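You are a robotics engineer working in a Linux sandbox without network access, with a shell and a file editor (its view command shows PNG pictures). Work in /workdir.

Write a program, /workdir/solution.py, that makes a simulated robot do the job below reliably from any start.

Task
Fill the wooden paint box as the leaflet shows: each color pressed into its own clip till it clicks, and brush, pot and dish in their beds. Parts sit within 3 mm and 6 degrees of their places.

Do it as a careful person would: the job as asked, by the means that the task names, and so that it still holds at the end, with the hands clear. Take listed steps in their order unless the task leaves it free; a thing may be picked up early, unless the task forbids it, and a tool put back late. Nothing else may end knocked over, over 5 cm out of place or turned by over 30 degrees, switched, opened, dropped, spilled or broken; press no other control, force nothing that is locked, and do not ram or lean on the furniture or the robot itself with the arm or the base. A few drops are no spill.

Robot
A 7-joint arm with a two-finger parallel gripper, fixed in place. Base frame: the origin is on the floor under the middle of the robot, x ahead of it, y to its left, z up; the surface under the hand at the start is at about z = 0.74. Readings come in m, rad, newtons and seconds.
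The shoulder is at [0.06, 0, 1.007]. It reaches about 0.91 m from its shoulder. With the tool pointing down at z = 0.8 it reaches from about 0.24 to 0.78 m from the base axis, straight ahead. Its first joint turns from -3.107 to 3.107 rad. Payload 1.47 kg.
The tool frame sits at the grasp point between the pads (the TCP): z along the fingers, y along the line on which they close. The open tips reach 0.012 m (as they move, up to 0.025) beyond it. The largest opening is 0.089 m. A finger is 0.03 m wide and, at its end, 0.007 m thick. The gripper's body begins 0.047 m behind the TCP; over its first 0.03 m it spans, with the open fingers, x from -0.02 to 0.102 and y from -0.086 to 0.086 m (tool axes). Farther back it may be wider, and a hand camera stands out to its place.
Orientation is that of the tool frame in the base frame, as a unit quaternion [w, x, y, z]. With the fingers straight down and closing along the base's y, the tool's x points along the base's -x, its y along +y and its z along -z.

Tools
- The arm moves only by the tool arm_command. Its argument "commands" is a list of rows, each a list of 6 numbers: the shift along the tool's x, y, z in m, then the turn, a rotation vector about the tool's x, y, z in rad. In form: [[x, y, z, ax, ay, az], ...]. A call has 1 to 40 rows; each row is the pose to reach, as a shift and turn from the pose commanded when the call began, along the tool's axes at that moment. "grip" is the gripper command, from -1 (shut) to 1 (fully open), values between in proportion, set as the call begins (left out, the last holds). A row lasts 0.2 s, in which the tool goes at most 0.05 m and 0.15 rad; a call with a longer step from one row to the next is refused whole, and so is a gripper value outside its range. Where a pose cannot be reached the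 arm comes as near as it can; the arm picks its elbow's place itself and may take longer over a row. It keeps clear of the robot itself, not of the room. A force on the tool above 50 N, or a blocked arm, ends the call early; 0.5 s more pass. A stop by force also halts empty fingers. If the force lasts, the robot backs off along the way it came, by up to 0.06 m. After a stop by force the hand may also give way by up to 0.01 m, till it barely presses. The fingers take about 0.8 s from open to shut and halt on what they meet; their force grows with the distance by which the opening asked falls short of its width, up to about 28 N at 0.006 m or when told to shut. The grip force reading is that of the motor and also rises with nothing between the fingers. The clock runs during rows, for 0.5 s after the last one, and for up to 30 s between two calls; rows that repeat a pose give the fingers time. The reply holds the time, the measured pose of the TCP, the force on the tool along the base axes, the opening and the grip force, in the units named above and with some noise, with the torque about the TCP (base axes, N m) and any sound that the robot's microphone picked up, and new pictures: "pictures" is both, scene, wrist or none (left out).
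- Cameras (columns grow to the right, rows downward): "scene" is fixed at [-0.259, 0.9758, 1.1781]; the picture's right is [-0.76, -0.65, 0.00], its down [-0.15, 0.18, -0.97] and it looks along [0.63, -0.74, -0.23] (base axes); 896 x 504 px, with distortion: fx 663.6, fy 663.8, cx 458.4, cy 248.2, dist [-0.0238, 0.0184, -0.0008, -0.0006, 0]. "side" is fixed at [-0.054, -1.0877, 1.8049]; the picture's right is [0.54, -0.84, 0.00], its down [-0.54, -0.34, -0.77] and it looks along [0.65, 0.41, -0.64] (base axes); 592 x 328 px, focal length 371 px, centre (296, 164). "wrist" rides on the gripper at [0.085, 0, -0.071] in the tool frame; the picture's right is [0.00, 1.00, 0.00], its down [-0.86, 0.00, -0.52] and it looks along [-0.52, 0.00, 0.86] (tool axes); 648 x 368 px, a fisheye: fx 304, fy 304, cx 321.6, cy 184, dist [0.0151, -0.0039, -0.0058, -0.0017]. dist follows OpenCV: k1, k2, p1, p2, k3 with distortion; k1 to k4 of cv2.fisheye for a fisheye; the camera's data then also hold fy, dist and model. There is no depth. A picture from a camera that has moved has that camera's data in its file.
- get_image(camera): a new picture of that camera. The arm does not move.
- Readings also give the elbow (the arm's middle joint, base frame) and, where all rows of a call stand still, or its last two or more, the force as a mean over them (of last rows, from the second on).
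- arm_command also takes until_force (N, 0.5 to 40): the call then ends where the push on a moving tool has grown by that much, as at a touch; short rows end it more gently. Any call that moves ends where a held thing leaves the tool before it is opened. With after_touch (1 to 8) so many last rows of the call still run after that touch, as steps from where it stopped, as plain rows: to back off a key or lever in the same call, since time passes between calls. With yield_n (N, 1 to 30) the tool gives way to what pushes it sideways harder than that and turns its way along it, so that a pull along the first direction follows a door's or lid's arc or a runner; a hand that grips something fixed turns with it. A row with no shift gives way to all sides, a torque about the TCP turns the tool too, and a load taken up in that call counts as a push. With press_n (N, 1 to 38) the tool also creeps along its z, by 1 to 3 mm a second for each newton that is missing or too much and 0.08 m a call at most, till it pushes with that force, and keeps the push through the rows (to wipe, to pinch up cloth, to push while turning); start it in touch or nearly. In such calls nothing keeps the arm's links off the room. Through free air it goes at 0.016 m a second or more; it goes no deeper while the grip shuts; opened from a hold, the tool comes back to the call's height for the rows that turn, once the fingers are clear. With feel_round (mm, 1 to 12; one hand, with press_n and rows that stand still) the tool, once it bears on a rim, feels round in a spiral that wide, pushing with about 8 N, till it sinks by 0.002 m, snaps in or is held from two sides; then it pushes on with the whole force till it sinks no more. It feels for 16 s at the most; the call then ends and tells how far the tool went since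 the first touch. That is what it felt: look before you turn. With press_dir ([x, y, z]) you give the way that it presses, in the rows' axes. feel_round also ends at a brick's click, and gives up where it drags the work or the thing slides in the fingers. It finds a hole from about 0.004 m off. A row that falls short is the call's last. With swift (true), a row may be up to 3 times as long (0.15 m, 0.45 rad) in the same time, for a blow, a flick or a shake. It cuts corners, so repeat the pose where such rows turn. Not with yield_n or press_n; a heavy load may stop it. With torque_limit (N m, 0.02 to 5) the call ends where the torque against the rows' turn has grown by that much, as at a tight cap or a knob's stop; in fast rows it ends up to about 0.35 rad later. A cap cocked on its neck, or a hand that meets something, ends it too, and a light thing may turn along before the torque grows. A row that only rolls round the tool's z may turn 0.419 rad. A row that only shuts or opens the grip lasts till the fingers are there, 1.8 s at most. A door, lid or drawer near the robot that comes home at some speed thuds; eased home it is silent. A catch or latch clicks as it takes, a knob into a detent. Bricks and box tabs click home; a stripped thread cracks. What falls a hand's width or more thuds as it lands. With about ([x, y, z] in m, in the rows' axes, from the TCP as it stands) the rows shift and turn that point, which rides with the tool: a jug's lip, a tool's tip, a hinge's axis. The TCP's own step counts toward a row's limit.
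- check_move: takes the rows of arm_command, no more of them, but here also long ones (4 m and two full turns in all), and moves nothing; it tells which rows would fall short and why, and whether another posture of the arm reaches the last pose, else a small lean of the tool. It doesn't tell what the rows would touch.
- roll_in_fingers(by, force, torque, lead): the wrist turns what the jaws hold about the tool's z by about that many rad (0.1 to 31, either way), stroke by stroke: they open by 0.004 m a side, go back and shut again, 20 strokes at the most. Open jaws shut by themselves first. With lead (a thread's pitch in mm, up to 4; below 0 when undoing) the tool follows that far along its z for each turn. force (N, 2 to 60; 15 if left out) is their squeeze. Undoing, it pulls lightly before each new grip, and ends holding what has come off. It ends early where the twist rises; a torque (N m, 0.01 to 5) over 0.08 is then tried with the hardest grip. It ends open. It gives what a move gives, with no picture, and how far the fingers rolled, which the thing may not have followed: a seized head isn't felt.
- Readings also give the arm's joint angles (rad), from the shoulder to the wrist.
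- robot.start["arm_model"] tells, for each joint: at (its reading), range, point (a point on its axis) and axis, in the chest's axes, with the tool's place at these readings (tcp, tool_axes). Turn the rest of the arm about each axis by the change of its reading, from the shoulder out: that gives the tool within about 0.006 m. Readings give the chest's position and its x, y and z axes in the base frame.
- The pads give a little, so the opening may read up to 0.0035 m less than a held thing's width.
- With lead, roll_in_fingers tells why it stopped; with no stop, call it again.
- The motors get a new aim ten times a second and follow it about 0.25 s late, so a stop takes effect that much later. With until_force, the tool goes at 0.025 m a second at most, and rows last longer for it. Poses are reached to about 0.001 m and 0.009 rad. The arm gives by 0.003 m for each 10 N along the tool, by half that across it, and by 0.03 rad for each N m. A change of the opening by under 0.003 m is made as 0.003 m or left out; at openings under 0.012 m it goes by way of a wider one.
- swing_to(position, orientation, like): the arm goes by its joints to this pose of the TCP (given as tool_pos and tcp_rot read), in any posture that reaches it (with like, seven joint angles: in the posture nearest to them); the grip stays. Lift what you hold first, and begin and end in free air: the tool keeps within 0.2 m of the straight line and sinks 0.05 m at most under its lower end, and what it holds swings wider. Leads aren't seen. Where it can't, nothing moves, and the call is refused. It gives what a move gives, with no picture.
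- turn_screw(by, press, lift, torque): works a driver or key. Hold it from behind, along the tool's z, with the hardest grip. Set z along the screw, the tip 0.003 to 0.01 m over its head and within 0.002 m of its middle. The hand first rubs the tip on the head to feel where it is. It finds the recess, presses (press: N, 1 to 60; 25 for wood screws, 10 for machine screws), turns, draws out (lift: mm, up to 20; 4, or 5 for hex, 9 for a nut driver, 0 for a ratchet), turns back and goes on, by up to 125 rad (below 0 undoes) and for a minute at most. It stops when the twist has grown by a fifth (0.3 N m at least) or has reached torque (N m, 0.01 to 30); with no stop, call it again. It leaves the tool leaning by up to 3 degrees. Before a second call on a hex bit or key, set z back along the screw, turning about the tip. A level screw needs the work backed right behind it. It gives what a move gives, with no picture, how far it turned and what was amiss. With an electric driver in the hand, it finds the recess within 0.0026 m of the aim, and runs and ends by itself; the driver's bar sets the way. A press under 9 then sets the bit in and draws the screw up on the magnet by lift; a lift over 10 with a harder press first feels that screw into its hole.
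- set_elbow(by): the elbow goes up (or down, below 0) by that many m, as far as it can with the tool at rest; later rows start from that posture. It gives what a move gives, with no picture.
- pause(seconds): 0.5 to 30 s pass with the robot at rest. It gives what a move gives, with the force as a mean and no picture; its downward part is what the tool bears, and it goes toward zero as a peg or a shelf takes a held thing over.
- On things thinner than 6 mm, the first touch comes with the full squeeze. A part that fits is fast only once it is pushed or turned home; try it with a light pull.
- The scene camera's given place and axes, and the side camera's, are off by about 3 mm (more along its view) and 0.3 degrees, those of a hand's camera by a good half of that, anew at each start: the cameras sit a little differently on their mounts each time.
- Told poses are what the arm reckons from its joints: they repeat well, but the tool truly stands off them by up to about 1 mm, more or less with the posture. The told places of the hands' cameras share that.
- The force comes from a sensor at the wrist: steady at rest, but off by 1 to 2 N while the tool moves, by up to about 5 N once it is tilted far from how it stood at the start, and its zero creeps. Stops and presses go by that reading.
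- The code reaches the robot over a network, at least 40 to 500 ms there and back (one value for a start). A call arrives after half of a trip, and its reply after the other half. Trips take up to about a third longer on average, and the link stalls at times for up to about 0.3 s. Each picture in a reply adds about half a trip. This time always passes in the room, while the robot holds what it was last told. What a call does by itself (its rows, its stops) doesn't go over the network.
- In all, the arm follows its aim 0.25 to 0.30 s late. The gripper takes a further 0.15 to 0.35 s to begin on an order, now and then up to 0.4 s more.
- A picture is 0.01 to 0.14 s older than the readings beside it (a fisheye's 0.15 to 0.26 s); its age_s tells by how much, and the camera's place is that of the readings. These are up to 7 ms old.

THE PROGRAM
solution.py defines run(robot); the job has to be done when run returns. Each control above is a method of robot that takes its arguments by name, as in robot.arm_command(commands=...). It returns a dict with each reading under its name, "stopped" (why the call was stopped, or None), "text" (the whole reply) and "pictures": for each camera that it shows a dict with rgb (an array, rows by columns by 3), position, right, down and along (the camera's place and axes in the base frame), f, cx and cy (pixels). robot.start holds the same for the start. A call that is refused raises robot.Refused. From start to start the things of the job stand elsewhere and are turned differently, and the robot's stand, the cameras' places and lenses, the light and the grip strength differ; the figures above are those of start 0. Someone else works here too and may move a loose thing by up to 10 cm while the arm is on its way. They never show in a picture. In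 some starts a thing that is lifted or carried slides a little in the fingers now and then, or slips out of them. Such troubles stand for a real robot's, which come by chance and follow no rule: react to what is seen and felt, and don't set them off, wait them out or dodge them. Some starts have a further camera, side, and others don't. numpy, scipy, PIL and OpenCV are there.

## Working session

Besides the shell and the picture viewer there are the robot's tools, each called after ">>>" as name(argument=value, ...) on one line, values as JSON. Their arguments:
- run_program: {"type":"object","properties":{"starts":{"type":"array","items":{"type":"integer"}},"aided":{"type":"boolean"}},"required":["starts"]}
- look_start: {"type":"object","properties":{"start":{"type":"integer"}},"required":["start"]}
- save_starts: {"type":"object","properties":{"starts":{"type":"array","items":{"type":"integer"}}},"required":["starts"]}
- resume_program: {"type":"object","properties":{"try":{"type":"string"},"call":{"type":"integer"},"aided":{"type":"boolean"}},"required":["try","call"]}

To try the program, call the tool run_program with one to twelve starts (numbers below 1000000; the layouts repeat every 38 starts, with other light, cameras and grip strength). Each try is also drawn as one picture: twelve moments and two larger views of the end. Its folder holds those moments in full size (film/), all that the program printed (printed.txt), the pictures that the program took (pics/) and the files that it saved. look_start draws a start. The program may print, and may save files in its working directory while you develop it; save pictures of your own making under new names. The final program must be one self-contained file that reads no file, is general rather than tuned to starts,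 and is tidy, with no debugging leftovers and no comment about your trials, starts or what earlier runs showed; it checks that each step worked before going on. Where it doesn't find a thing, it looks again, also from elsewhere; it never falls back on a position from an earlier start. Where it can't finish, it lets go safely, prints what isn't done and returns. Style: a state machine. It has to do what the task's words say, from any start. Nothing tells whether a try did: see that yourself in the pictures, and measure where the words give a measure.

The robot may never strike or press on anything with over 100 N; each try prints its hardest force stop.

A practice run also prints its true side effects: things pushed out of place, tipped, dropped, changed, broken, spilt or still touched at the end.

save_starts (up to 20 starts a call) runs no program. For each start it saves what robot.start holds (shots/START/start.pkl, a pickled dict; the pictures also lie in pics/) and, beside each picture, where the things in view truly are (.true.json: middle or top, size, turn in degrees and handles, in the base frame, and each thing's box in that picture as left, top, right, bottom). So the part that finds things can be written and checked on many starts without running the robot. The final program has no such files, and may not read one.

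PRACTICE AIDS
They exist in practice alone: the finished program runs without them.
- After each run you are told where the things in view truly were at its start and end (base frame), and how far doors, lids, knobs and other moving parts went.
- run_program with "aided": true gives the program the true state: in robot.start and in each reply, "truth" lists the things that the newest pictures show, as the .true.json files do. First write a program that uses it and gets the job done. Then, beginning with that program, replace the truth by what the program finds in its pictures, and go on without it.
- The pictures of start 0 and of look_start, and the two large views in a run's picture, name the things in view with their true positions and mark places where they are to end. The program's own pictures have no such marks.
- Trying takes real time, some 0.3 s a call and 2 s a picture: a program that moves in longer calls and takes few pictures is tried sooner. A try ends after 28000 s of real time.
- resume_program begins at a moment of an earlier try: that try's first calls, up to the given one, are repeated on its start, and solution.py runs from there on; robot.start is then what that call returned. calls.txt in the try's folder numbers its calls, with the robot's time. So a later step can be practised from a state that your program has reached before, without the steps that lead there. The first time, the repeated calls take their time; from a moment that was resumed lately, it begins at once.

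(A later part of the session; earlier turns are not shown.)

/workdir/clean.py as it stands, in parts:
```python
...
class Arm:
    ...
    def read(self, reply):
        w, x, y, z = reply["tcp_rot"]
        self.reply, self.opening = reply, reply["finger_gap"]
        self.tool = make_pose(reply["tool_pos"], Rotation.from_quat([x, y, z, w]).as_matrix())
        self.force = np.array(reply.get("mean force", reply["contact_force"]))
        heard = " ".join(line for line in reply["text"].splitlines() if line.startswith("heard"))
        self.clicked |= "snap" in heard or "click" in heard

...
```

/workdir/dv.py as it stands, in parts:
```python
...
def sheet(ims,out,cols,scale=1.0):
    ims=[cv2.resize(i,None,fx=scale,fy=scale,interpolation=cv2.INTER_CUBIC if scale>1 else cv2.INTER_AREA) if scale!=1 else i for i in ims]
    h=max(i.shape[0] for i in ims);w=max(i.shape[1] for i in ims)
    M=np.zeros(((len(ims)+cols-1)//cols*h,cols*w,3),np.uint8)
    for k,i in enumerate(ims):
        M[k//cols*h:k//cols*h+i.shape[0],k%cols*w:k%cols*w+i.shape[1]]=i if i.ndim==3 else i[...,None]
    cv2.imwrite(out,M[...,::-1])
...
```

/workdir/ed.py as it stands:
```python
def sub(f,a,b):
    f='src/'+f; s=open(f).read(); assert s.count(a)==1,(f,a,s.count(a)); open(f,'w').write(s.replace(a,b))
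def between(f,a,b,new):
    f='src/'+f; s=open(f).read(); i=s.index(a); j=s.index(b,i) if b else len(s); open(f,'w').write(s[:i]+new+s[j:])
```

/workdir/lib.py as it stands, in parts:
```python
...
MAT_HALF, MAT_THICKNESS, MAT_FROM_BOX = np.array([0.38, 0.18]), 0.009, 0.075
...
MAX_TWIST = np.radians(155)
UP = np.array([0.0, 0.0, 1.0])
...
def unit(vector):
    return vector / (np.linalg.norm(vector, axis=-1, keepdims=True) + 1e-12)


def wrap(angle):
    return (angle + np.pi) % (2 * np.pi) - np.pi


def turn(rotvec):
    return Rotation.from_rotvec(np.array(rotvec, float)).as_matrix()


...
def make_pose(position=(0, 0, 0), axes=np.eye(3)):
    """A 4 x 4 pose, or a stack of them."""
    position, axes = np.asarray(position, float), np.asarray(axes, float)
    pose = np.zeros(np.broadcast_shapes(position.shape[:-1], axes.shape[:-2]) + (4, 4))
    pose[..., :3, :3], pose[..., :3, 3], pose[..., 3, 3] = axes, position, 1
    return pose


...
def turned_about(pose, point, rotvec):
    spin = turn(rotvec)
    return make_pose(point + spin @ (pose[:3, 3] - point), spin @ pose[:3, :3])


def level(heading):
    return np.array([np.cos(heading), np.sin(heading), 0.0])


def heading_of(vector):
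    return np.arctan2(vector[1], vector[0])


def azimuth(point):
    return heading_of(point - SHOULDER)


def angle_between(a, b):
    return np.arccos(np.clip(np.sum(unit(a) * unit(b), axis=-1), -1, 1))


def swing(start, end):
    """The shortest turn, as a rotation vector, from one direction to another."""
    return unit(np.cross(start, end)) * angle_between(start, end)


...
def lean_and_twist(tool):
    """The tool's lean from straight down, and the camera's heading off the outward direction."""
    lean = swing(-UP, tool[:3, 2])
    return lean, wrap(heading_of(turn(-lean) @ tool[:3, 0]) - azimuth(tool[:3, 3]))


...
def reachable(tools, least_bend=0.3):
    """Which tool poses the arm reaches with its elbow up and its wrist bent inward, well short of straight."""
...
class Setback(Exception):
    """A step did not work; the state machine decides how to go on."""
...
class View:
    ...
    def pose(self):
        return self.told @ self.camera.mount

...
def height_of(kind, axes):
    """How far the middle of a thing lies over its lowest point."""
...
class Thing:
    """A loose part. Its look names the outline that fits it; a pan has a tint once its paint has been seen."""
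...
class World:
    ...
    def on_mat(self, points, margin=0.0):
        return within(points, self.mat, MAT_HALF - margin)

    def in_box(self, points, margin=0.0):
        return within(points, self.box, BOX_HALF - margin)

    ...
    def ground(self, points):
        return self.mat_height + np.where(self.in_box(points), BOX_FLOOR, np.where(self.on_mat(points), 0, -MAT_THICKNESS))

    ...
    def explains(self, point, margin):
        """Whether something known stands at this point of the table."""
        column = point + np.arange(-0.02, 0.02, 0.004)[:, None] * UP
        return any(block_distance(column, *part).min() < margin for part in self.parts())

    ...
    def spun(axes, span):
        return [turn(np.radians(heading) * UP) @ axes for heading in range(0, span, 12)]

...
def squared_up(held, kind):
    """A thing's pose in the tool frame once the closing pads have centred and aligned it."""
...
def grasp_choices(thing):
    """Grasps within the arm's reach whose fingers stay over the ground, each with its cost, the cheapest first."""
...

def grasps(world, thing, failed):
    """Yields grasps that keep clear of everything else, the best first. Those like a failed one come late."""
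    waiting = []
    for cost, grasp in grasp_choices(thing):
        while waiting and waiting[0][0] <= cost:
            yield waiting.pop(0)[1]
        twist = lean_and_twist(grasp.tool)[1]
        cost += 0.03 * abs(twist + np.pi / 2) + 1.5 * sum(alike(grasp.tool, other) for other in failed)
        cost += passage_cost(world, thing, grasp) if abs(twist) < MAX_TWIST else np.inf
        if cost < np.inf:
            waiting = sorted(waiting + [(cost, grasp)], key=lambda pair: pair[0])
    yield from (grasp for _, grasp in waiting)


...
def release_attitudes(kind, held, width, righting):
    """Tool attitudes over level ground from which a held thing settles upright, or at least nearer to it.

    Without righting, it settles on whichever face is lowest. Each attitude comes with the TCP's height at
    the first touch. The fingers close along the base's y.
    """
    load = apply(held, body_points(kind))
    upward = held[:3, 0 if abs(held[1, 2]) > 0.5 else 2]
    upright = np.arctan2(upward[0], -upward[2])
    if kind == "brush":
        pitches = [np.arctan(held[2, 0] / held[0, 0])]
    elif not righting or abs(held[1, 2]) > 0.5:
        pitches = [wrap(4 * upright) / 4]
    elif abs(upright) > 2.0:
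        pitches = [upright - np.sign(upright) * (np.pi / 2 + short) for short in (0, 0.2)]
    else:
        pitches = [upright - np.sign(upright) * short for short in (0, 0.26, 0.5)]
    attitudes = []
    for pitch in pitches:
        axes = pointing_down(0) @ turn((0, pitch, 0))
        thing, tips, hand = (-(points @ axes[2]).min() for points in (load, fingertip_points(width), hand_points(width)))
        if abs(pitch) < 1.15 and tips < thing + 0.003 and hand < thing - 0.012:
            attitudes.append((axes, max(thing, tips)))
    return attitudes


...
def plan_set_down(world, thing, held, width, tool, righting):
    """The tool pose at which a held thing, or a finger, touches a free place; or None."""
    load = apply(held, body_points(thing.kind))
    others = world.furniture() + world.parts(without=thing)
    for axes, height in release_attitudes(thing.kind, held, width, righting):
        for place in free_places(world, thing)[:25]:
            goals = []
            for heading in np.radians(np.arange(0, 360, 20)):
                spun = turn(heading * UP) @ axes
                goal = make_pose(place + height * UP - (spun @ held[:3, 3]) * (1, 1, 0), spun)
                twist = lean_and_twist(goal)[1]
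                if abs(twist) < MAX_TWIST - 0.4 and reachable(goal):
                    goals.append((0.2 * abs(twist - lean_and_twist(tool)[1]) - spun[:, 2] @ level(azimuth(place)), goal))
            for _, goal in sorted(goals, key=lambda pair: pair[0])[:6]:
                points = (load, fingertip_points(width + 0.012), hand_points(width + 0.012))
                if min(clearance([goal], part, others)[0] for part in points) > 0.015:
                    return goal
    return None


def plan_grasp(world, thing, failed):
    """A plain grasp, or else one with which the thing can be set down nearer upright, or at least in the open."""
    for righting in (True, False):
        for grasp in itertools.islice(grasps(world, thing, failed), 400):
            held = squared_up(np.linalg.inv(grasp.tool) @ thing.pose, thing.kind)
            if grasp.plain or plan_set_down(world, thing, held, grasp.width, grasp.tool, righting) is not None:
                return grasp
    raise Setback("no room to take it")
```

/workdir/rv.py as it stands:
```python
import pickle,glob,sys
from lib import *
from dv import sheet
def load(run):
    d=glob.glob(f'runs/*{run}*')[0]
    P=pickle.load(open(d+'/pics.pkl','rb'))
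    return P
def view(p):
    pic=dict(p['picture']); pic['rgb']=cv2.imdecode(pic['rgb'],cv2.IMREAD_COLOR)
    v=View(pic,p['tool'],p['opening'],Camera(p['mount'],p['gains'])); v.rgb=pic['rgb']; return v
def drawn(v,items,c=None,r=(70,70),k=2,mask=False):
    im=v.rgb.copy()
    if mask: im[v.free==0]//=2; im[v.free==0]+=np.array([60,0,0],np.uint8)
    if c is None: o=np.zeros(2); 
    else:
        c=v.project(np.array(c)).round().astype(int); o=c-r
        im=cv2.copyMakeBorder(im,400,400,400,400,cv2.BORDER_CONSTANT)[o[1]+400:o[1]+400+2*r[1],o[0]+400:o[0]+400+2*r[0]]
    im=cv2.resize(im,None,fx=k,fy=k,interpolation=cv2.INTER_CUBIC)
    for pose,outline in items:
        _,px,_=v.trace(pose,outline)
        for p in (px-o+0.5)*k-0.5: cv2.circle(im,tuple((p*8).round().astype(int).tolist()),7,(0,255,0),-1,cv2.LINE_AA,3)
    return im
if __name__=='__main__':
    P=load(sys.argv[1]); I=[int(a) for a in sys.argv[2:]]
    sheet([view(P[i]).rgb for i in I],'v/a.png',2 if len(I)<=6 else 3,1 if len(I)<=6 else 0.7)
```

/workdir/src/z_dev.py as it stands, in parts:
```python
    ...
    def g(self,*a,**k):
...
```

View /workdir/v/a.png

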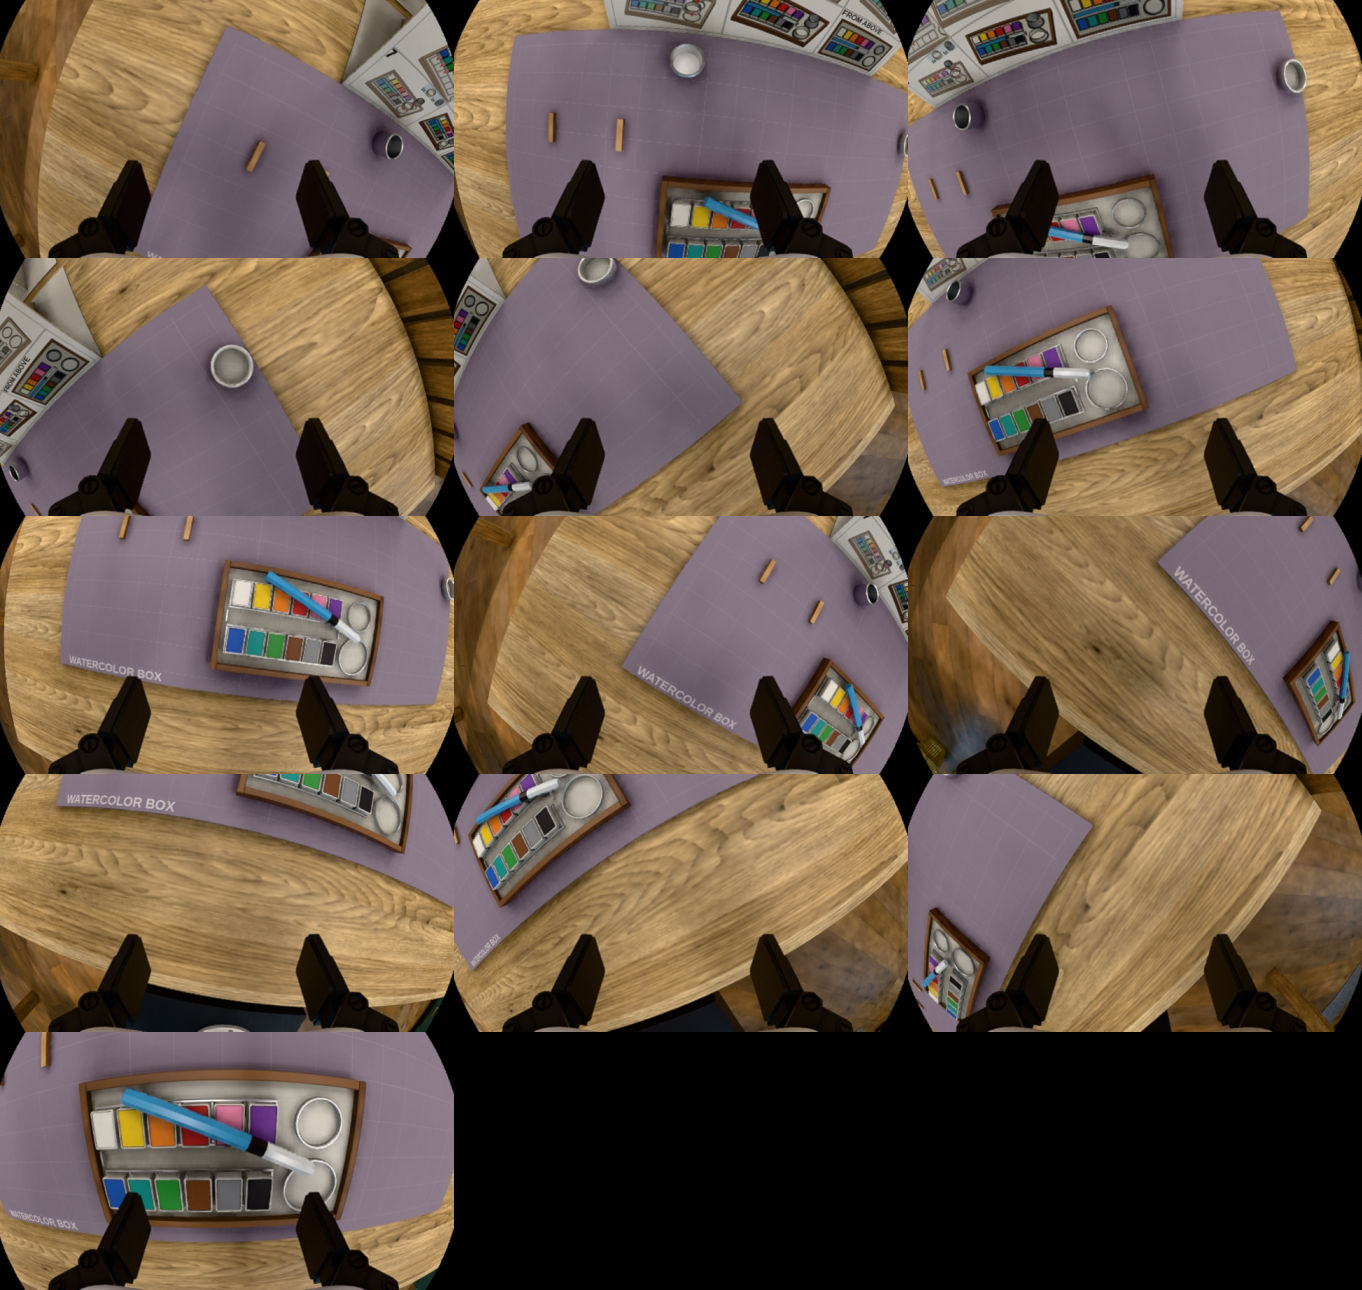

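```bash
cd /workdir; export OMP_NUM_THREADS=1 OPENBLAS_NUM_THREADS=1; cat > tl.py <<'E'
import sys,re,glob
L=open(glob.glob(f'runs/*{sys.argv[1]}*')[0]+'/log.txt').read().splitlines()
ev=[(m.group(1),m.group(2),float(m.group(3))) for l in L for m in [re.match(r'== (\w+) (\w+) t (\S+)',l)] if m]
ab=dict(survey='S',clarify='c',inspect='i',take='T',carry='C',insert='I',press='P',check_one='k',set_down='D',recover='R',go_home='',lay_brush='L',nudge_brush='N',check_all='A',finish='F',find_the_box='B')
cur=None;out=''
for (s,n,t),(_,_,t2) in zip(ev,ev[1:]+ev[-1:]):
    if n!=cur: out+=f'\n{n} @{t:.0f}: '; cur=n
    out+=ab[s]+(f'({t2-t:.0f})' if t2-t>70 else '')
print(out)
E
python tl.py 018_start74; python drops.py 018_start74 | cut -c1-900; cat > t_fb.py <<'E'
from rv import *
P=load('018_start9')
sheet([view(P[i]).rgb for i in (884,885,886,887)],'v/a.png',2,1)
E
python t_fb.py
```

```text
None @0: BSc
white @136: iTCIPk
yellow @190: iTDiTCIPk
orange @282: iTCIPk
red @334: iTRSc(101)iTDiTDiTCIPk
pink @666: iTDiTCIPk
purple @757: iTDiTRSciTDiTCIPk
blue @1046: iTDiTRSciTDiTDiTCIPk
teal @1347: iTRSc(98)iTDiTDiTDiTDiTDiTDiTDiTDiTDiTDiTDiTDiTDiTDiTDiTDiTDiTDiTDiTDiTDiTDiTDiTDiTDiTDiTDiTDiTDiTDiTDiTDiTDiTDiTDiTDiTDiTDiTDiTDiTDiTDiTDiTDiTDiTDiTDiTDiTDiTDiTDiTDiTDiTDiTDiTDiTDiTDiTDiTDiTDiTDiTDiTDiTDiTDiTDiTDiTDiTDiTDiTDiTDiTDiTDiTDiTDiTDiTDiTDiTDiTDiTDiTDiTDiTDiTDiTDiTDiTDiTDiTDiTDiTDiTDiTDiTDiTDiTDiTDiTDiTDiTDiTDiTDiTDiTDiTDiTDiTDiTDiTDiTDiTDiTDiTDiTDiTDiTDiTDiTDiTDiTDiTDiTDiTDiTDiTDiTDiTDiTDiTDiTDiTDiTDiTDiTDiTDiTDiTDiTDiTDiTDiTDiTDiTDiTDiTDiTDiTDiTDiTDiTDiTDiTDiTDiTDiTDRDiTDiTCIPk
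green @9495: iTRSciTDiTCIPk
brown @9708: iTRSc(97)iTDiTCIPk
grey @9985: iTDiTRSciTCIPk
black @10220: iTDiTRSciTDiTCIPk
brush @10454: iTDiTRSciTDiTRSciTCLk
dish @10831: iTRSciTRSc(99)iTDiTCIk
pot @11216: iTDiTRSc(96)iTRSc(295)iTDiTCIk
None @11913: AF
## 018_start74 
red drop: S [r65 None d16 t90] [t65 pan e2 z28 t89/90 q0.85] [r81 pan e2 z28 t91/90 q0.77] T (False 0.032 0.043 30.0 gap 0.0319) D [r87 pan e2 z2 t90/90 q0.92] T (False 0.032 0.043 0.0 gap 0.0319) D [r91 pan e1 z-1 t0/0 q0.83] T (True 0.032 0.043 0.0 gap 0.0319) C 
purple drop: S [r126 None d21 t48] [t126 pan e2 z29 t51/48 q0.88] [r136 None d1 t48] [t136 pan e2 z29 t51/48 q0.88] T (False 0.022 0.033 2.0 gap 0.022) D [r142 pan e2 z-1 t0/0 q0.9] T (True 0.032 0.043 0.0 gap 0.0319) C 
blue drop: S [r168 pan e2 z8 t180/180 q0.83] [r176 pan e2 z8 t180/180 q0.84] T (False 0.032 0.043 20.0 gap 0.0319) D [r180 pan e2 z11 t90/90 q0.87] T (False 0.032 0.043 0.0 gap 0.0319) D [r184 pan e2 z8 t0/0 q0.73] T (True 0.032 0.043 0.0 gap 0.0319) C 
teal drop: S [r210 pan e2 z11 t90/90 q0.92] [r222 pan e2 z11 t90/90 q0.92] T (False 0.016 0.027 0.0 gap 0.0161) D [r228 pan e1 z2 t90/90 q0.84] T (False 0.016 0.027 0.0 gap 0.0161) D [r234 pan e1 z2 t90/90 q0.85] T (False 0.016 0.027 0.0 gap 0.0161) D [r240 pan e1 z2 t90/90 q0.84] T (False 0.016 0.027 0.0 gap 0.0161) D [r246 pan e1 z2 t90/90 q0.84] T (False 0.016 0.027 0.0 gap 0.0161) D [r252 pan e1 z2 t90/90 q0.85] T (False 0.016 0.027 0.0 gap 0.0161) D [r258 pan e1 z2 t90/90 q0.85] T (False 0.016 0.027 0.0 gap 0.0161) D [r264 pan e2 z2 t90/90 q0.85] T (False 0.016 0.027 0.0 gap 0.0161) D [r270 pan e1 z2 t90/90 q0.84] T (False 0.016 0.027 0.0 gap 0.0161) D [r276 pan e1 z2 t90/90 q0.84] T (False 0.016 0.027 0.0 gap 0.0161) D [r282 pan e1 z2 t90/90 q0.84] T (False 0.016 0.027 0.0 gap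 0.0161) D [r288 pan e2 z2 t90/90 q0.84] T (False 0.016 0.027 0.0 gap 0.0161) D [r294 pan e1 z2 t90/90 q0.8
green drop: S [r1203 pan e1 z8 t0/0 q0.82] T (False 0.022 0.027 10.0 gap 0.022) D [r1207 pan e1 z8 t0/0 q0.8] T (True 0.032 0.043 0.0 gap 0.0319) C 
brown drop: S [r1229 None d20 t85] [t1229 pan e2 z28 t86/85 q0.91] [r1233 None d25 t85] [r1235 None d25 t85] [r1245 pan e2 z28 t85/85 q0.81] T (False 0.032 0.043 18.0 gap 0.0319) D [r1249 pan e2 z8 t0/0 q0.79] T (True 0.032 0.043 0.0 gap 0.0319) C 
grey drop: S [r1275 pan e2 z25 t0/0 q0.82] [r1283 pan e2 z25 t0/0 q0.83] T (True 0.032 0.037 0.0 gap 0.0319) C 
black drop: S [r1313 pan e2 z8 t0/0 q0.85] T (False 0.032 0.043 10.0 gap 0.0319) D [r1317 pan e1 z8 t0/0 q0.82] T (True 0.032 0.043 0.0 gap 0.0319) C 
brush drop: S T (False 0.012 0.023 10.0 gap 0.0124) D T (True 0.012 0.023 0.0 gap 0.0121) 
brush drop: S T (True 0.012 0.023 0.0 gap 0.0121) C 
dish drop: S [r1404 dish e2 z38 t0/0 q0.9] [r1410 dish e2 z38 t0/0 q0.92] T (True 0.048 0.059 0.0 gap 0.048) 
dish drop: S [r1437 None d12 t48] [t1437 dish e2 z24 t50/48 q0.93] [r1443 None d1 t48] [t1443 dish e2 z24 t48/48 q0.93] T (False 0.048 0.059 3.0 gap 0.0477) D [r1449 dish e1 z10 t0/0 q0.94] T (True 0.048 0.059 0.0 gap 0.048) C 
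pot drop: S [r1477 None d18 t0] [t1477 pot e1 z45 t0/0 q0.89] [r1491 pot e1 z45 t1/0 q0.81] T (True 0.038 0.049 1.0 gap 0.0372) 
pot drop: S [r1548 None d23 t81] [t1548 pot e2 z36 t83/81 q0.85] [r1556 None d2 t81] [t1556 pot e2 z36 t81/81 q0.82] T (False 0.038 0.049 25.0 gap 0.0375) D [r1562 pot e2 z17 t0/0 q0.84] T (True 0.038 0.049 0.0 gap 0.0375) C
```

View /workdir/v/a.png

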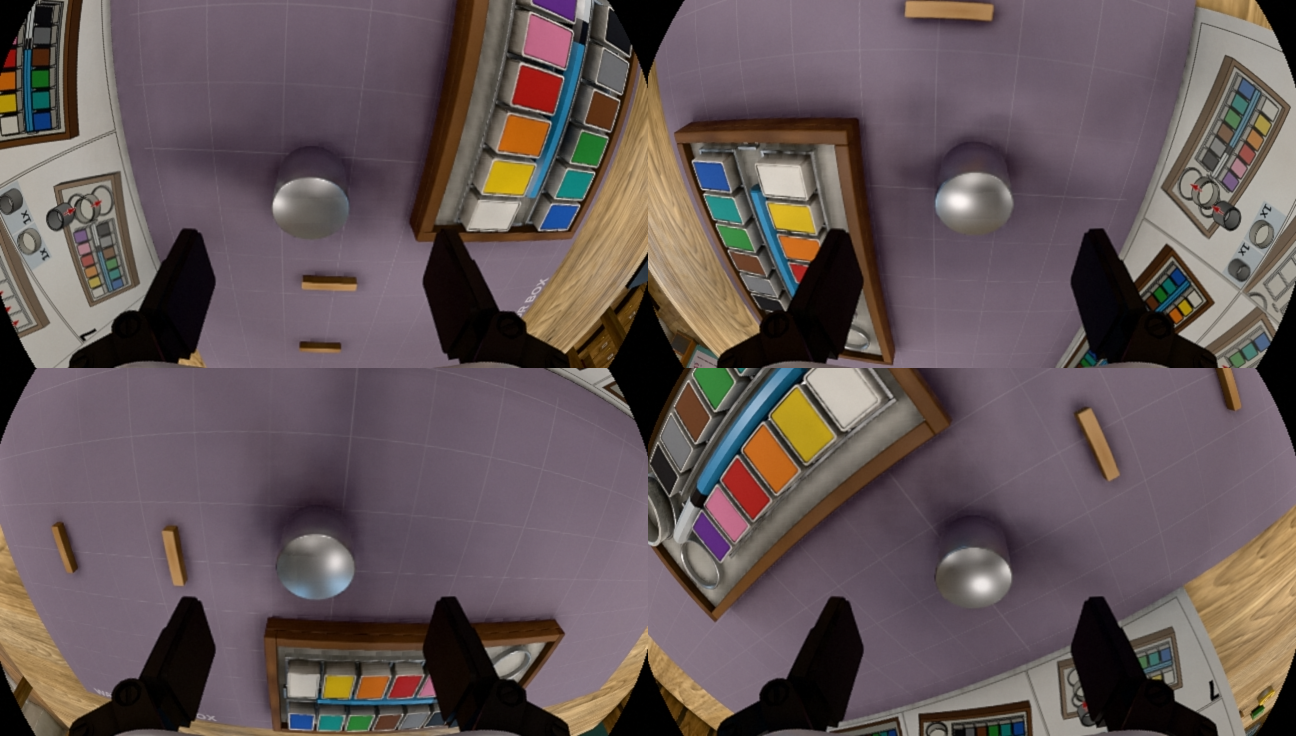

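```bash
cd /workdir; export OMP_NUM_THREADS=1 OPENBLAS_NUM_THREADS=1; awk '/DROP teal/{f=1} f' runs/018_start74/log.txt | grep -v "pic " | cut -c1-200 | head -90; python rv.py 018_start74 228 229 234 235
```

```text
   DROP teal [0.5734, 0.0512, 0.7486]
== recover teal t 1377.8 call 500
== go_home teal t 1377.8 call 500
== survey teal t 1387.7 call 505
== clarify teal t 1428.2 call 518
   recognise [206, 207] [0.5658, 0.1452, 0.7686] None
   tumbled [206, 207, 208, 209] pan [0.5658, 0.1452, 0.7686] None
   recognise [210, 211] [0.5368, 0.1388, 0.7596] ('pan', [0.5336, 0.1396, 0.7596], 90, 0.92)
   recognise [214, 215] [0.6322, 0.2089, 0.7686] None
   recognise [216, 217] [0.7707, -0.0154, 0.7596] ('pot', [0.7721, -0.0154, 0.7656], 0, 0.85)
   recognise [218, 219] [0.7346, -0.1453, 0.7596] ('dish', [0.7329, -0.1465, 0.7586], 0, 0.95)
   recognise [220, 221] [0.5226, -0.1512, 0.7596] ('pan', [0.5208, -0.1495, 0.753], 19, 0.86)
   thing brush [0.7327, 0.4408, 0.7584] tilt 2 None None
   thing pan [0.6181, -0.2573, 0.7566] tilt 0 [-0.7314, -0.6372, -0.3904] green
   thing pan [0.6704, 0.3695, 0.7566] tilt 0 [0.0431, -0.0047, -1.0517] black
   thing pan [0.5911, 0.3995, 0.7566] tilt 0 [0.4257, -0.4883, -0.5936] brown
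   thing pan [0.5336, 0.1396, 0.7596] tilt 90 [-1.6796, -0.0111, -0.2598] teal
   thing pot [0.7721, -0.0154, 0.7656] tilt 0 None None
   thing dish [0.7329, -0.1465, 0.7586] tilt 0 None None
   thing pan [0.5208, -0.1495, 0.753] tilt 19 [-0.0433, 0.0712, -0.2983] grey
   doubts [[0.5658, 0.1452, 0.7686], [0.6322, 0.2089, 0.7686]]
== inspect teal t 1526.1 call 540
   recognise [222, 223] [0.5336, 0.1396, 0.7596] ('pan', [0.5335, 0.1394, 0.7596], 90, 0.92)
   thing pan [0.5335, 0.1394, 0.7596] tilt 90 [-1.6525, -0.012, -0.2903] teal
== take teal t 1554.5 call 546
      [0.5342, 0.1354, 0.8149]  F [-0.7, 0.7, -0.3] gap 0.0264  
      [0.5338, 0.1353, 0.7801]  F [-0.7, 0.7, -0.3] gap 0.0264  
      [0.5348, 0.1356, 0.7801]  F [-0.6, 0.8, -0.3] gap 0.0161  
      [0.5343, 0.1356, 0.8251]  F [-0.9, 0.6, -0.6] gap 0.0161  
   grasp False 0.016 0.027 0.0 gap 0.0161 [-0.0039, 0.0, 0.0205]
== set_down teal t 1565.4 call 550
      [0.4688, 0.1368, 0.8155]  F [-0.5, 0.7, -0.7] gap 0.0161  
      [0.4691, 0.1368, 0.7896]  F [-0.8, 0.6, -0.4] gap 0.0161  
      [0.47, 0.1366, 0.7713]  F [-0.8, 0.5, 0.6] gap 0.0161 stopped in row 12: the force on the tool changed by as much  
      [0.47, 0.1366, 0.7712]  F [-0.6, 0.7, -0.3] gap 0.0267  
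      [0.4689, 0.1364, 0.8063]  F [-0.7, 0.8, -0.4] gap 0.0267  
      [0.4695, 0.1368, 0.8265]  F [-0.8, 0.6, -0.4] gap 0.0267  
      [0.6264, 0.0984, 0.842]  F [-0.6, 0.8, -0.5] gap 0.0887  
== inspect teal t 1578.8 call 557
   recognise [228, 229] [0.4693, 0.1405, 0.7508] ('pan', [0.4679, 0.141, 0.7506], 90, 0.84)
   thing pan [0.4679, 0.141, 0.7506] tilt 90 [-1.5794, -0.0239, -0.3975] teal
== take teal t 1600.8 call 562
      [0.469, 0.1368, 0.8117]  F [-0.9, 0.8, -0.7] gap 0.0273  
      [0.4686, 0.1375, 0.7769]  F [-0.7, 0.9, -0.5] gap 0.0273  
      [0.4686, 0.1375, 0.7771]  F [-0.9, 0.9, -0.4] gap 0.0161  
      [0.468, 0.1374, 0.831]  F [-0.7, 0.9, -0.8] gap 0.0161  
   grasp False 0.016 0.027 0.0 gap 0.0161 [-0.0035, 0.0, 0.0265]
== set_down teal t 1611.2 call 566
      [0.4693, 0.1376, 0.8217]  F [-0.6, 0.8, -0.8] gap 0.0161  
      [0.4694, 0.1364, 0.7948]  F [-0.9, 0.9, -0.8] gap 0.0161  
      [0.47, 0.1373, 0.777]  F [-1.1, 0.8, 0.0] gap 0.0161 stopped in row 12: the force on the tool changed by as much  
      [0.4691, 0.137, 0.7771]  F [-0.8, 0.9, -0.4] gap 0.0267  
      [0.4694, 0.1373, 0.812]  F [-0.9, 0.9, -0.4] gap 0.0267  
      [0.4694, 0.1369, 0.8324]  F [-0.8, 1.2, -0.7] gap 0.0267  
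      [0.6261, 0.0983, 0.8419]  F [-0.7, 1.0, -0.6] gap 0.0887  
== inspect teal t 1624.5 call 573
   recognise [234, 235] [0.4694, 0.1408, 0.7505] ('pan', [0.467, 0.1402, 0.7506], 90, 0.85)
   thing pan [0.467, 0.1402, 0.7506] tilt 90 [-1.5731, -0.0117, -0.3294] teal
== take teal t 1646.5 call 578
      [0.468, 0.1362, 0.8121]  F [-0.7, 1.0, -0.8] gap 0.0267  
      [0.4676, 0.1358, 0.7771]  F [-0.5, 1.0, -0.7] gap 0.0267  
      [0.4676, 0.1358, 0.777]  F [-0.6, 1.0, -0.7] gap 0.0161  
      [0.4676, 0.1358, 0.8314]  F [-0.7, 0.9, -1.0] gap 0.0161  
   grasp False 0.016 0.027 0.0 gap 0.0161 [-0.0044, 0.0, 0.0264]
== set_down teal t 1657.1 call 582
      [0.4697, 0.1363, 0.8214]  F [-0.8, 1.1, -0.8] gap 0.0161  
      [0.4694, 0.1364, 0.7949]  F [-1.0, 0.9, -0.8] gap 0.0161  
      [0.4702, 0.1366, 0.777]  F [-0.8, 1.1, -0.3] gap 0.0161 stopped in row 12: the force on the tool changed by as much  
      [0.4694, 0.1363, 0.7769]  F [-0.7, 1.2, -0.7] gap 0.0267  
      [0.4695, 0.1366, 0.8119]  F [-0.7, 1.1, -0.8] gap 0.0267  
      [0.4693, 0.1364, 0.8319]  F [-0.8, 1.0, -0.9] gap 0.0267  
      [0.6258, 0.0985, 0.8426]  F [-0.6, 1.3, -0.8] gap 0.0883  
== inspect teal t 1670.3 call 589
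   recognise [240, 241] [0.4695, 0.1409, 0.7506] ('pan', [0.4672, 0.1405, 0.7506], 90, 0.84)
   thing pan [0.4672, 0.1405, 0.7506] tilt 90 [-1.629, -0.0249, -0.5124] teal
== take teal t 1693.5 call 594
      [0.4674, 0.1384, 0.8144]  F [-0.6, 1.4, -0.4] gap 0.0267  
      [0.4679, 0.1361, 0.8119]  F [-0.7, 1.3, -0.6] gap 0.0267  
      [0.4679, 0.1362, 0.7772]  F [-0.8, 1.0, -0.4] gap 0.0267  
      [0.4679, 0.1362, 0.7772]  F [-0.8, 1.2, -0.4] gap 0.0161  
      [0.4683, 0.1369, 0.8314]  F [-0.7, 1.1, -0.8] gap 0.0161  
   grasp False 0.016 0.027 0.0 gap 0.0161 [-0.0043, 0.0, 0.0266]
== set_down teal t 1709.3 call 599
      [0.4696, 0.1366, 0.8224]  F [-0.7, 1.2, -0.7] gap 0.0161  
      [0.4696, 0.1364, 0.7946]  F [-1.0, 1.3, -0.7] gap 0.0161  
      [0.4699, 0.1369, 0.777]  F [-1.1, 1.0, 0.1] gap 0.0161 stopped in row 12: the force on the tool changed by as much  
      [0.4691, 0.1371, 0.777]  F [-0.8, 1.0, -0.5] gap 0.0267  
      [0.4692, 0.1362, 0.8118]  F [-0.8, 1.0, -0.5] gap 0.0267  
      [0.47, 0.1367, 0.8316]  F [-0.7, 1.1, -0.8] gap 0.0267  
      [0.6263, 0.0985, 0.8417]  F [-0.7, 1.2, -0.6] gap 0.0887  
```

View /workdir/v/a.png

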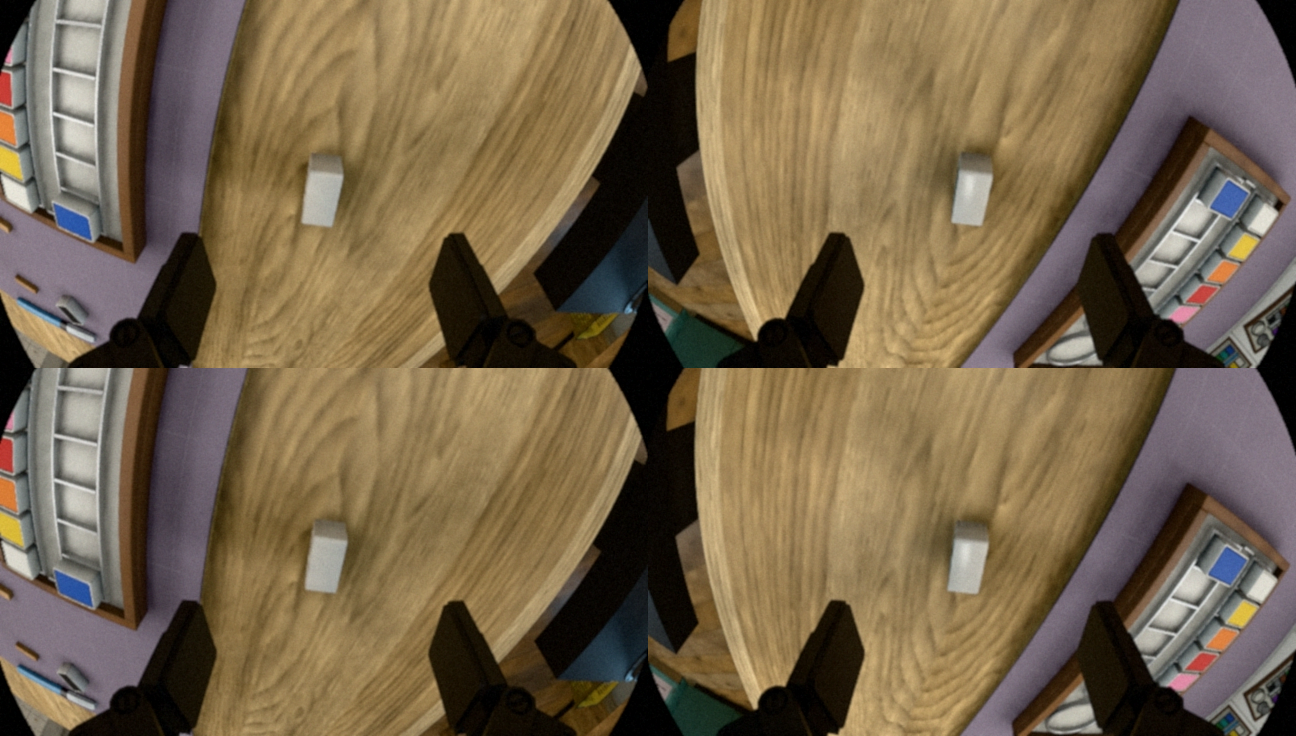

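```bash
cd /workdir; export OMP_NUM_THREADS=1 OPENBLAS_NUM_THREADS=1; cat t_flip.py; cat mk.sh; cat ed.py; cat dv.py | head -50
```

```text
from rv import *
import time
for run,I,near in (('017_start40',(190,191),(0.544,0.266,0.757)),('017_start74',(127,128),(0.625,0.201,0.774)),('017_start34',(384,385),(0.536,0.112,0.776))):
    P=load(run); V=[view(P[i]) for i in I]; p=P[I[0]]; W=World(p['box'],p['mat'],seated=p['seated'])
    th=recognise(V,W,np.array(near)); W.loose.append(th); t=time.time()
    g=plan_grasp(W,th,[]); held=squared_up(np.linalg.inv(g.tool)@th.pose,th.kind); d=plan_set_down(W,th,held,g.width,g.tool,True)
    print(run,g.width,g.opening,np.degrees(angle_between(g.tool[:3,2],-UP)),pad_contact(th,g.tool[None],g.tool[:3,1],g.width),None if d is None else (np.degrees(angle_between(d[:3,2],-UP)),np.degrees(angle_between((d@held)[:3,2],UP))),time.time()-t)
cd /workdir; cat src/a_head.py src/b_view.py src/c_outline.py src/d_world.py src/d2_sight.py src/d3_things.py src/d3b_tumbled.py src/d4_grasp.py > lib.py
cat lib.py src/e_arm.py src/f_job.py > clean.py
cat clean.py src/z_dev.py $1 > solution.py
python -c "import ast;ast.parse(open('solution.py').read())"
def sub(f,a,b):
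    f='src/'+f; s=open(f).read(); assert s.count(a)==1,(f,a,s.count(a)); open(f,'w').write(s.replace(a,b))
def between(f,a,b,new):
    f='src/'+f; s=open(f).read(); i=s.index(a); j=s.index(b,i) if b else len(s); open(f,'w').write(s[:i]+new+s[j:])
import pickle,glob,numpy as np,cv2
def data(s):
    return pickle.load(open(glob.glob(f'runs/00[89]_start{s}/data.pkl')[0],'rb'))
def sheet(ims,out,cols,scale=1.0):
    ims=[cv2.resize(i,None,fx=scale,fy=scale,interpolation=cv2.INTER_CUBIC if scale>1 else cv2.INTER_AREA) if scale!=1 else i for i in ims]
    h=max(i.shape[0] for i in ims);w=max(i.shape[1] for i in ims)
    M=np.zeros(((len(ims)+cols-1)//cols*h,cols*w,3),np.uint8)
    for k,i in enumerate(ims):
        M[k//cols*h:k//cols*h+i.shape[0],k%cols*w:k%cols*w+i.shape[1]]=i if i.ndim==3 else i[...,None]
    cv2.imwrite(out,M[...,::-1])
STARTS=[1,3,6,9,10,16,21,25,30,34,37]
def tname(k): return k+' paint pan' if k not in('pot','dish','brush') else {'pot':'water pot','dish':'mixing dish','brush':'water brush'}[k]
def crop(v,p,r=55):
    c=v.project(np.array(p)).round().astype(int)
    im=cv2.copyMakeBorder(v.rgb,r+200,r+200,r+200,r+200,cv2.BORDER_CONSTANT)
    return im[c[1]+200:c[1]+200+2*r,c[0]+200:c[0]+200+2*r]
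def calibrated(s):
    import lib
    D=data(s); m,g,box,mat=pickle.load(open('v/cal.pkl','rb'))[s]
    cam=lib.Camera(m,g)
    return D,[lib.View(d['picture'],d['tool'],d['opening'],cam) for d in D],lib.World(box,mat)
```

```bash
cd /workdir; export OMP_NUM_THREADS=1 OPENBLAS_NUM_THREADS=1; cp -r src src_018; python - <<'E'
from ed import *
sub('d4_grasp.py','''                if abs(twist) < MAX_TWIST - 0.4 and reachable(goal):
                    goals.append((0.2 * abs(twist - lean_and_twist(tool)[1]) - spun[:, 2] @ level(azimuth(place)), goal))
''','''                if abs(twist) < MAX_TWIST - 0.4 and reachable(goal):
                    outward, top = level(azimuth(place)), spun @ held[:3, 2]
                    faces_away = max(top @ outward + 0.2, 0) * (abs(top[2]) < 0.7 and thing.kind != "brush")
                    goals.append((0.2 * abs(twist - lean_and_twist(tool)[1]) - spun[:, 2] @ outward + 4 * faces_away, goal))
''')
sub('d4_grasp.py','''    """The tool pose at which a held thing, or a finger, touches a free place; or None."""
''','''    """The tool pose at which a held thing, or a finger, touches a free place; or None.

    What stays on its side must not face away from the robot, since the hand cannot come at it from there.
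    """
''')
E
sh mk.sh
cat > t_right.py <<'E'
from lib import *
import sys,time
rng=np.random.default_rng(int(sys.argv[1]))
def rest(W,th):
    ups=th.pose[:3,:3].T*np.sign(th.pose[2,:3,None])
    if th.kind!='pan':
        z=th.pose[:3,2]; up=z*np.sign(z[2]) if abs(z[2])>0.72 else unit(UP-z*z[2])
    else: up=ups[np.argmax(ups[:,2])]
    th.pose=turned_about(th.pose,th.position,swing(up,UP)); th.pose[2,3]=W.ground(th.position)+height_of(th.kind,th.pose[:3,:3])
for trial in range(int(sys.argv[2])):
    box=make_pose((rng.uniform(.52,.63),rng.uniform(-.12,.15),.749),turn(-np.pi/2*UP)); W=World(box,box@make_pose((0,MAT_FROM_BOX,0)))
    kind=rng.choice(['pan','pan','pan','pot','dish'])
    while True:
        p=np.array([rng.uniform(box[0,3]-.15,.76),box[1,3]+rng.uniform(-.38,.38),.75])
        if not W.in_box(p,-.03) and not W.explains(p,.03) and np.hypot(*p[:2])<0.86 and (W.on_mat(p,.02) or not W.on_mat(p,-.03)): break
    way=rng.choice(['side','end','flip'] if kind=='pan' else ['side','flip'] if kind=='pot' else ['flip'])
    ax=turn(rng.uniform(0,6.28)*UP)@turn({'side':(0,np.pi/2,0),'end':(np.pi/2,0,0),'flip':(np.pi,0,0)}[way])
    th=Thing(str(kind),make_pose(p,ax)); rest(W,th); W.loose.append(th); out=f'{kind} {way} {p[:2].round(2)}'; t=time.time()
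    for k in range(6):
        try: g=plan_grasp(W,th,[])
        except Setback as e: out+=' NOROOM'; break
        if g.plain: out+=' ok'; break
        held=squared_up(np.linalg.inv(g.tool)@th.pose,th.kind)
        d=next(x for x in (plan_set_down(W,th,held,g.width,g.tool,r) for r in (True,False)) if x is not None)
        th.pose=d@held; rest(W,th)
        out+=f' [w{g.width*1e3:.0f} {np.degrees(angle_between(g.tool[:3,2],-UP)):.0f}>{np.degrees(angle_between(d[:3,2],-UP)):.0f} t{np.degrees(th.tilt):.0f}]'
    else: out+=' LOOP'
    print(out,f'{time.time()-t:.0f}s',flush=True)
E
(timeout 500 python t_right.py 1 30 > v/r1.txt &  timeout 500 python t_right.py 2 30 > v/r2.txt; wait); cat v/r1.txt v/r2.txt
```

```text
pan side [ 0.74 -0.01] [w32 0>61 t0] ok 0s
pot flip [0.47 0.18] [w38 0>0 t180] [w38 0>0 t180] [w38 0>0 t180] [w38 0>0 t180] [w38 0>0 t180] [w38 0>0 t180] LOOP 11s
pan side [ 0.57 -0.19] [w32 30>30 t90] [w32 0>61 t0] ok 0s
pan flip [0.75 0.3 ] [w32 20>59 t90] [w32 0>61 t0] ok 0s
pot side [ 0.75 -0.03] [w38 30>30 t90] [w38 30>31 t0] ok 0s
pan end [ 0.73 -0.26] [w22 10>65 t0] ok 0s
pan end [ 0.71 -0.03] [w22 0>61 t0] ok 0s
pot flip [ 0.69 -0.25] [w38 0>0 t180] [w38 0>0 t180] [w38 0>0 t180] [w38 0>0 t180] [w38 0>0 t180] [w38 0>0 t180] LOOP 11s
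dish flip [ 0.7  -0.14] [w48 0>0 t180] [w48 0>0 t180] [w48 0>0 t180] [w48 0>0 t180] [w48 0>0 t180] [w48 0>0 t180] LOOP 10s
pan end [0.72 0.09] [w22 0>61 t0] ok 0s
pan end [ 0.71 -0.09] [w22 0>61 t0] ok 0s
pan end [0.73 0.08] [w22 0>61 t0] ok 0s
pan flip [ 0.65 -0.07] [w32 20>59 t90] [w32 0>61 t0] ok 0s
pot side [ 0.71 -0.36] [w38 30>31 t0] ok 0s
pan end [0.57 0.1 ] [w22 0>61 t0] ok 0s
pot flip [ 0.63 -0.18] [w38 0>0 t180] [w38 0>0 t180] [w38 0>0 t180] [w38 0>0 t180] [w38 0>0 t180] [w38 0>0 t180] LOOP 11s
dish flip [0.49 0.1 ] [w48 0>0 t180] [w48 0>0 t180] [w48 0>0 t180] [w48 0>0 t180] [w48 0>0 t180] [w48 0>0 t180] LOOP 10s
pan end [0.6  0.24] [w22 0>61 t0] ok 0s
pan end [0.75 0.21] [w22 10>10 t90] [w16 0>0 t90] [w16 0>0 t90] [w16 0>0 t90] [w16 0>0 t90] [w16 0>0 t90] LOOP 2s
pan flip [ 0.52 -0.24] [w32 20>59 t90] [w32 0>61 t0] ok 0s
dish flip [ 0.62 -0.31] [w48 0>0 t180] [w48 0>0 t180] [w48 0>0 t180] [w48 0>0 t180] [w48 0>0 t180] [w48 0>0 t180] LOOP 8s
pot flip [ 0.71 -0.33] [w38 20>59 t90] [w38 30>60 t0] ok 1s
pot flip [ 0.7  -0.14] [w38 0>0 t180] [w38 0>0 t180] [w38 0>0 t180] [w38 0>0 t180] [w38 0>0 t180] [w38 0>0 t180] LOOP 13s
dish flip [ 0.74 -0.21] [w48 20>59 t90] [w48 30>31 t0] ok 1s
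dish flip [0.6  0.34] [w48 0>0 t180] [w48 0>0 t180] [w48 0>0 t180] [w48 0>0 t180] [w48 0>0 t180] [w48 0>0 t180] LOOP 8s
pot side [ 0.46 -0.15] [w38 30>30 t90] [w38 30>31 t0] ok 0s
dish flip [0.57 0.24] [w48 0>0 t180] [w48 0>0 t180] [w48 0>0 t180] [w48 0>0 t180] [w48 0>0 t180] [w48 0>0 t180] LOOP 10s
dish flip [0.69 0.06] [w48 0>0 t180] [w48 0>0 t180] [w48 0>0 t180] [w48 0>0 t180] [w48 0>0 t180] [w48 0>0 t180] LOOP 10s
pan flip [0.54 0.26] [w32 20>59 t90] [w32 0>61 t0] ok 0s
pan flip [ 0.65 -0.33] [w32 20>59 t90] [w32 0>61 t0] ok 0s
pan flip [ 0.66 -0.28] [w32 20>59 t90] [w32 0>61 t0] ok 0s
pan end [0.63 0.41] [w22 0>61 t0] ok 0s
pan end [0.59 0.23] [w16 0>0 t90] [w22 30>30 t90] [w22 0>61 t0] ok 1s
pan end [ 0.65 -0.17] [w22 0>61 t0] ok 0s
pan flip [0.7  0.23] [w32 20>59 t90] [w32 0>61 t0] ok 0s
pan flip [0.57 0.34] [w22 20>59 t90] [w22 0>61 t0] ok 0s
pan flip [0.47 0.17] [w32 20>59 t90] [w32 0>61 t0] ok 0s
pan end [0.75 0.18] [w16 0>0 t90] [w16 0>0 t90] [w16 0>0 t90] [w16 0>0 t90] [w16 0>0 t90] [w16 0>0 t90] LOOP 2s
dish flip [ 0.7  -0.37] [w48 20>59 t90] [w48 30>31 t0] ok 1s
pan flip [0.59 0.38] [w22 20>59 t90] [w22 0>61 t0] ok 0s
pot side [ 0.75 -0.19] [w38 30>60 t0] ok 0s
pot side [0.73 0.18] [w38 30>31 t0] ok 0s
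pan side [0.75 0.06] [w16 10>10 t90] [w32 0>61 t0] ok 1s
pan flip [ 0.63 -0.18] [w32 20>59 t90] [w32 0>61 t0] ok 0s
dish flip [0.59 0.14] [w48 0>0 t180] [w48 0>0 t180] [w48 0>0 t180] [w48 0>0 t180] [w48 0>0 t180] [w48 0>0 t180] LOOP 10s
pan flip [0.72 0.28] [w22 10>10 t180] [w32 20>59 t90] [w32 0>61 t0] ok 0s
dish flip [0.55 0.38] [w48 0>0 t180] [w48 0>0 t180] [w48 0>0 t180] [w48 0>0 t180] [w48 0>0 t180] [w48 0>0 t180] LOOP 9s
pot flip [0.63 0.45] [w38 20>59 t90] [w38 30>60 t0] ok 1s
pan end [ 0.53 -0.23] [w22 0>61 t0] ok 0s
pan side [ 0.7  -0.36] [w32 10>10 t90] [w32 0>61 t0] ok 0s
dish flip [ 0.48 -0.21] [w48 0>0 t180] [w48 0>0 t180] [w48 0>0 t180] [w48 0>0 t180] [w48 0>0 t180] [w48 0>0 t180] LOOP 8s
dish flip [0.67 0.5 ] [w48 20>59 t90] [w48 20>55 t0] ok 0s
pot side [ 0.74 -0.27] [w38 33>60 t0] ok 0s
pan side [ 0.73 -0.05] [w32 0>61 t0] ok 0s
pot flip [ 0.72 -0.11] [w38 0>0 t180] [w38 0>0 t180] [w38 0>0 t180] [w38 0>0 t180] [w38 0>0 t180] [w38 0>0 t180] LOOP 13s
pan end [0.46 0.24] [w22 0>61 t0] ok 0s
pot flip [0.67 0.15] [w38 0>0 t180] [w38 0>0 t180] [w38 0>0 t180] [w38 0>0 t180] [w38 0>0 t180] [w38 0>0 t180] LOOP 14s
pan flip [ 0.76 -0.06] [w22 20>59 t90] [w22 0>61 t0] ok 0s
pan end [ 0.58 -0.3 ] [w22 0>61 t0] ok 0s
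pan end [0.51 0.47] [w22 0>61 t0] ok 0s
```

```bash
cd /workdir; export OMP_NUM_THREADS=1 OPENBLAS_NUM_THREADS=1; python - <<'E'
from ed import *
sub('d4_grasp.py','''def grasps(world, thing, failed):
    """Yields grasps that keep clear of everything else, the best first. Those like a failed one come late."""
    waiting = []
    for cost, grasp in grasp_choices(thing):
''','''def grasps(world, thing, choices, failed):
    """Yields the choices that keep clear of everything else, the best first. Those like a failed one come late."""
    waiting = []
    for cost, grasp in choices:
''')
sub('d4_grasp.py','''    elif not righting or abs(held[1, 2]) > 0.5:
        pitches = [wrap(4 * upright) / 4]
''','''    elif not righting:
        pitches = [wrap(4 * upright) / 4]
    elif abs(held[1, 2]) > 0.5:
        pitches = []
''')
between('d4_grasp.py','''    for righting in (True, False):
        for grasp in itertools.islice''',None,'''    def held_by(grasp):
        return squared_up(np.linalg.inv(grasp.tool) @ thing.pose, thing.kind)

    choices = grasp_choices(thing)
    for righting in (True, False):
        useful = (choice for choice in choices if release_attitudes(thing.kind, held_by(choice[1]), choice[1].width, righting))
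        for grasp in itertools.islice(grasps(world, thing, useful, failed), 100):
            if grasp.plain or plan_set_down(world, thing, held_by(grasp), grasp.width, grasp.tool, righting) is not None:
                return grasp
    raise Setback("no room to take it")
''')
E
sh mk.sh
cat > t_right2.py <<'E'
from lib import *
import sys,time
box=make_pose((.6,0,.749),turn(-np.pi/2*UP)); W=World(box,box@make_pose((0,MAT_FROM_BOX,0)))
for kind,way in (('pan','end'),('pan','side'),('pot','side'),('dish','side')):
  for p in ((.44,.1),(.5,-.25),(.6,-.25),(.67,-.25)):
    out=f'{kind} {way} {p}: '
    for h in range(0,360,30):
        p3=np.array([*p,0.]); ax=turn({'side':(0,np.pi/2,0),'end':(np.pi/2,0,0)}[way]); ax=turn((azimuth(p3)+np.radians(h)-heading_of(ax[:,2]))*UP)@ax
        th=Thing(kind,make_pose(p3+(W.ground(p3)+height_of(kind,ax))*UP,ax)); W.loose=[th]
        g=plan_grasp(W,th,[]); held=squared_up(np.linalg.inv(g.tool)@th.pose,th.kind); d=plan_set_down(W,th,held,g.width,g.tool,True)
        out+=' --' if d is None else f' {np.degrees(angle_between(g.tool[:3,2],-UP)):2.0f}'
    print(out,flush=True)
E
time python t_right2.py
```

```text
pan end (0.44, 0.1):   0  0  0  0  0  0 30  0  0  0  0  0
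pan end (0.5, -0.25):   0  0  0  0  0  0 30  0  0  0  0  0
pan end (0.6, -0.25):   0  0  0  0  0  0 --  0  0  0  0  0
pan end (0.67, -0.25):   0  0  0  0  0  0 --  0  0  0  0  0
pan side (0.44, 0.1):   0  0  0  0  0  0 --  0  0  0  0  0
pan side (0.5, -0.25):   0  0  0  0  0  0 30  0  0  0  0  0
pan side (0.6, -0.25):   0  0  0  0  0  0 --  0  0  0  0  0
pan side (0.67, -0.25):   0  0  0  0  0  0 --  0  0  0  0  0
pot side (0.44, 0.1):  20 30 30 30 30 30 33 30 30 30 30 30
pot side (0.5, -0.25):  30 30 30 30 30 30 30 30 30 30 30 30
pot side (0.6, -0.25):  20 20 30 30 30 33 -- 20 30 30 30 20
pot side (0.67, -0.25):  -- 33 30 30 30 20 20 20 30 30 30 33
dish side (0.44, 0.1):  20 20 20 30 10  0 30  0 10 20 20 20
dish side (0.5, -0.25):  20 20 20 30 30 30 30 10 20 20 20 20
dish side (0.6, -0.25):  20 20 20 30 30 20 -- 20 20 20 20 20
dish side (0.67, -0.25):  10 10 10 30 30 20 -- 20 20 20 10 10
real	0m9.837s
user	0m8.794s
sys	0m1.012s
```

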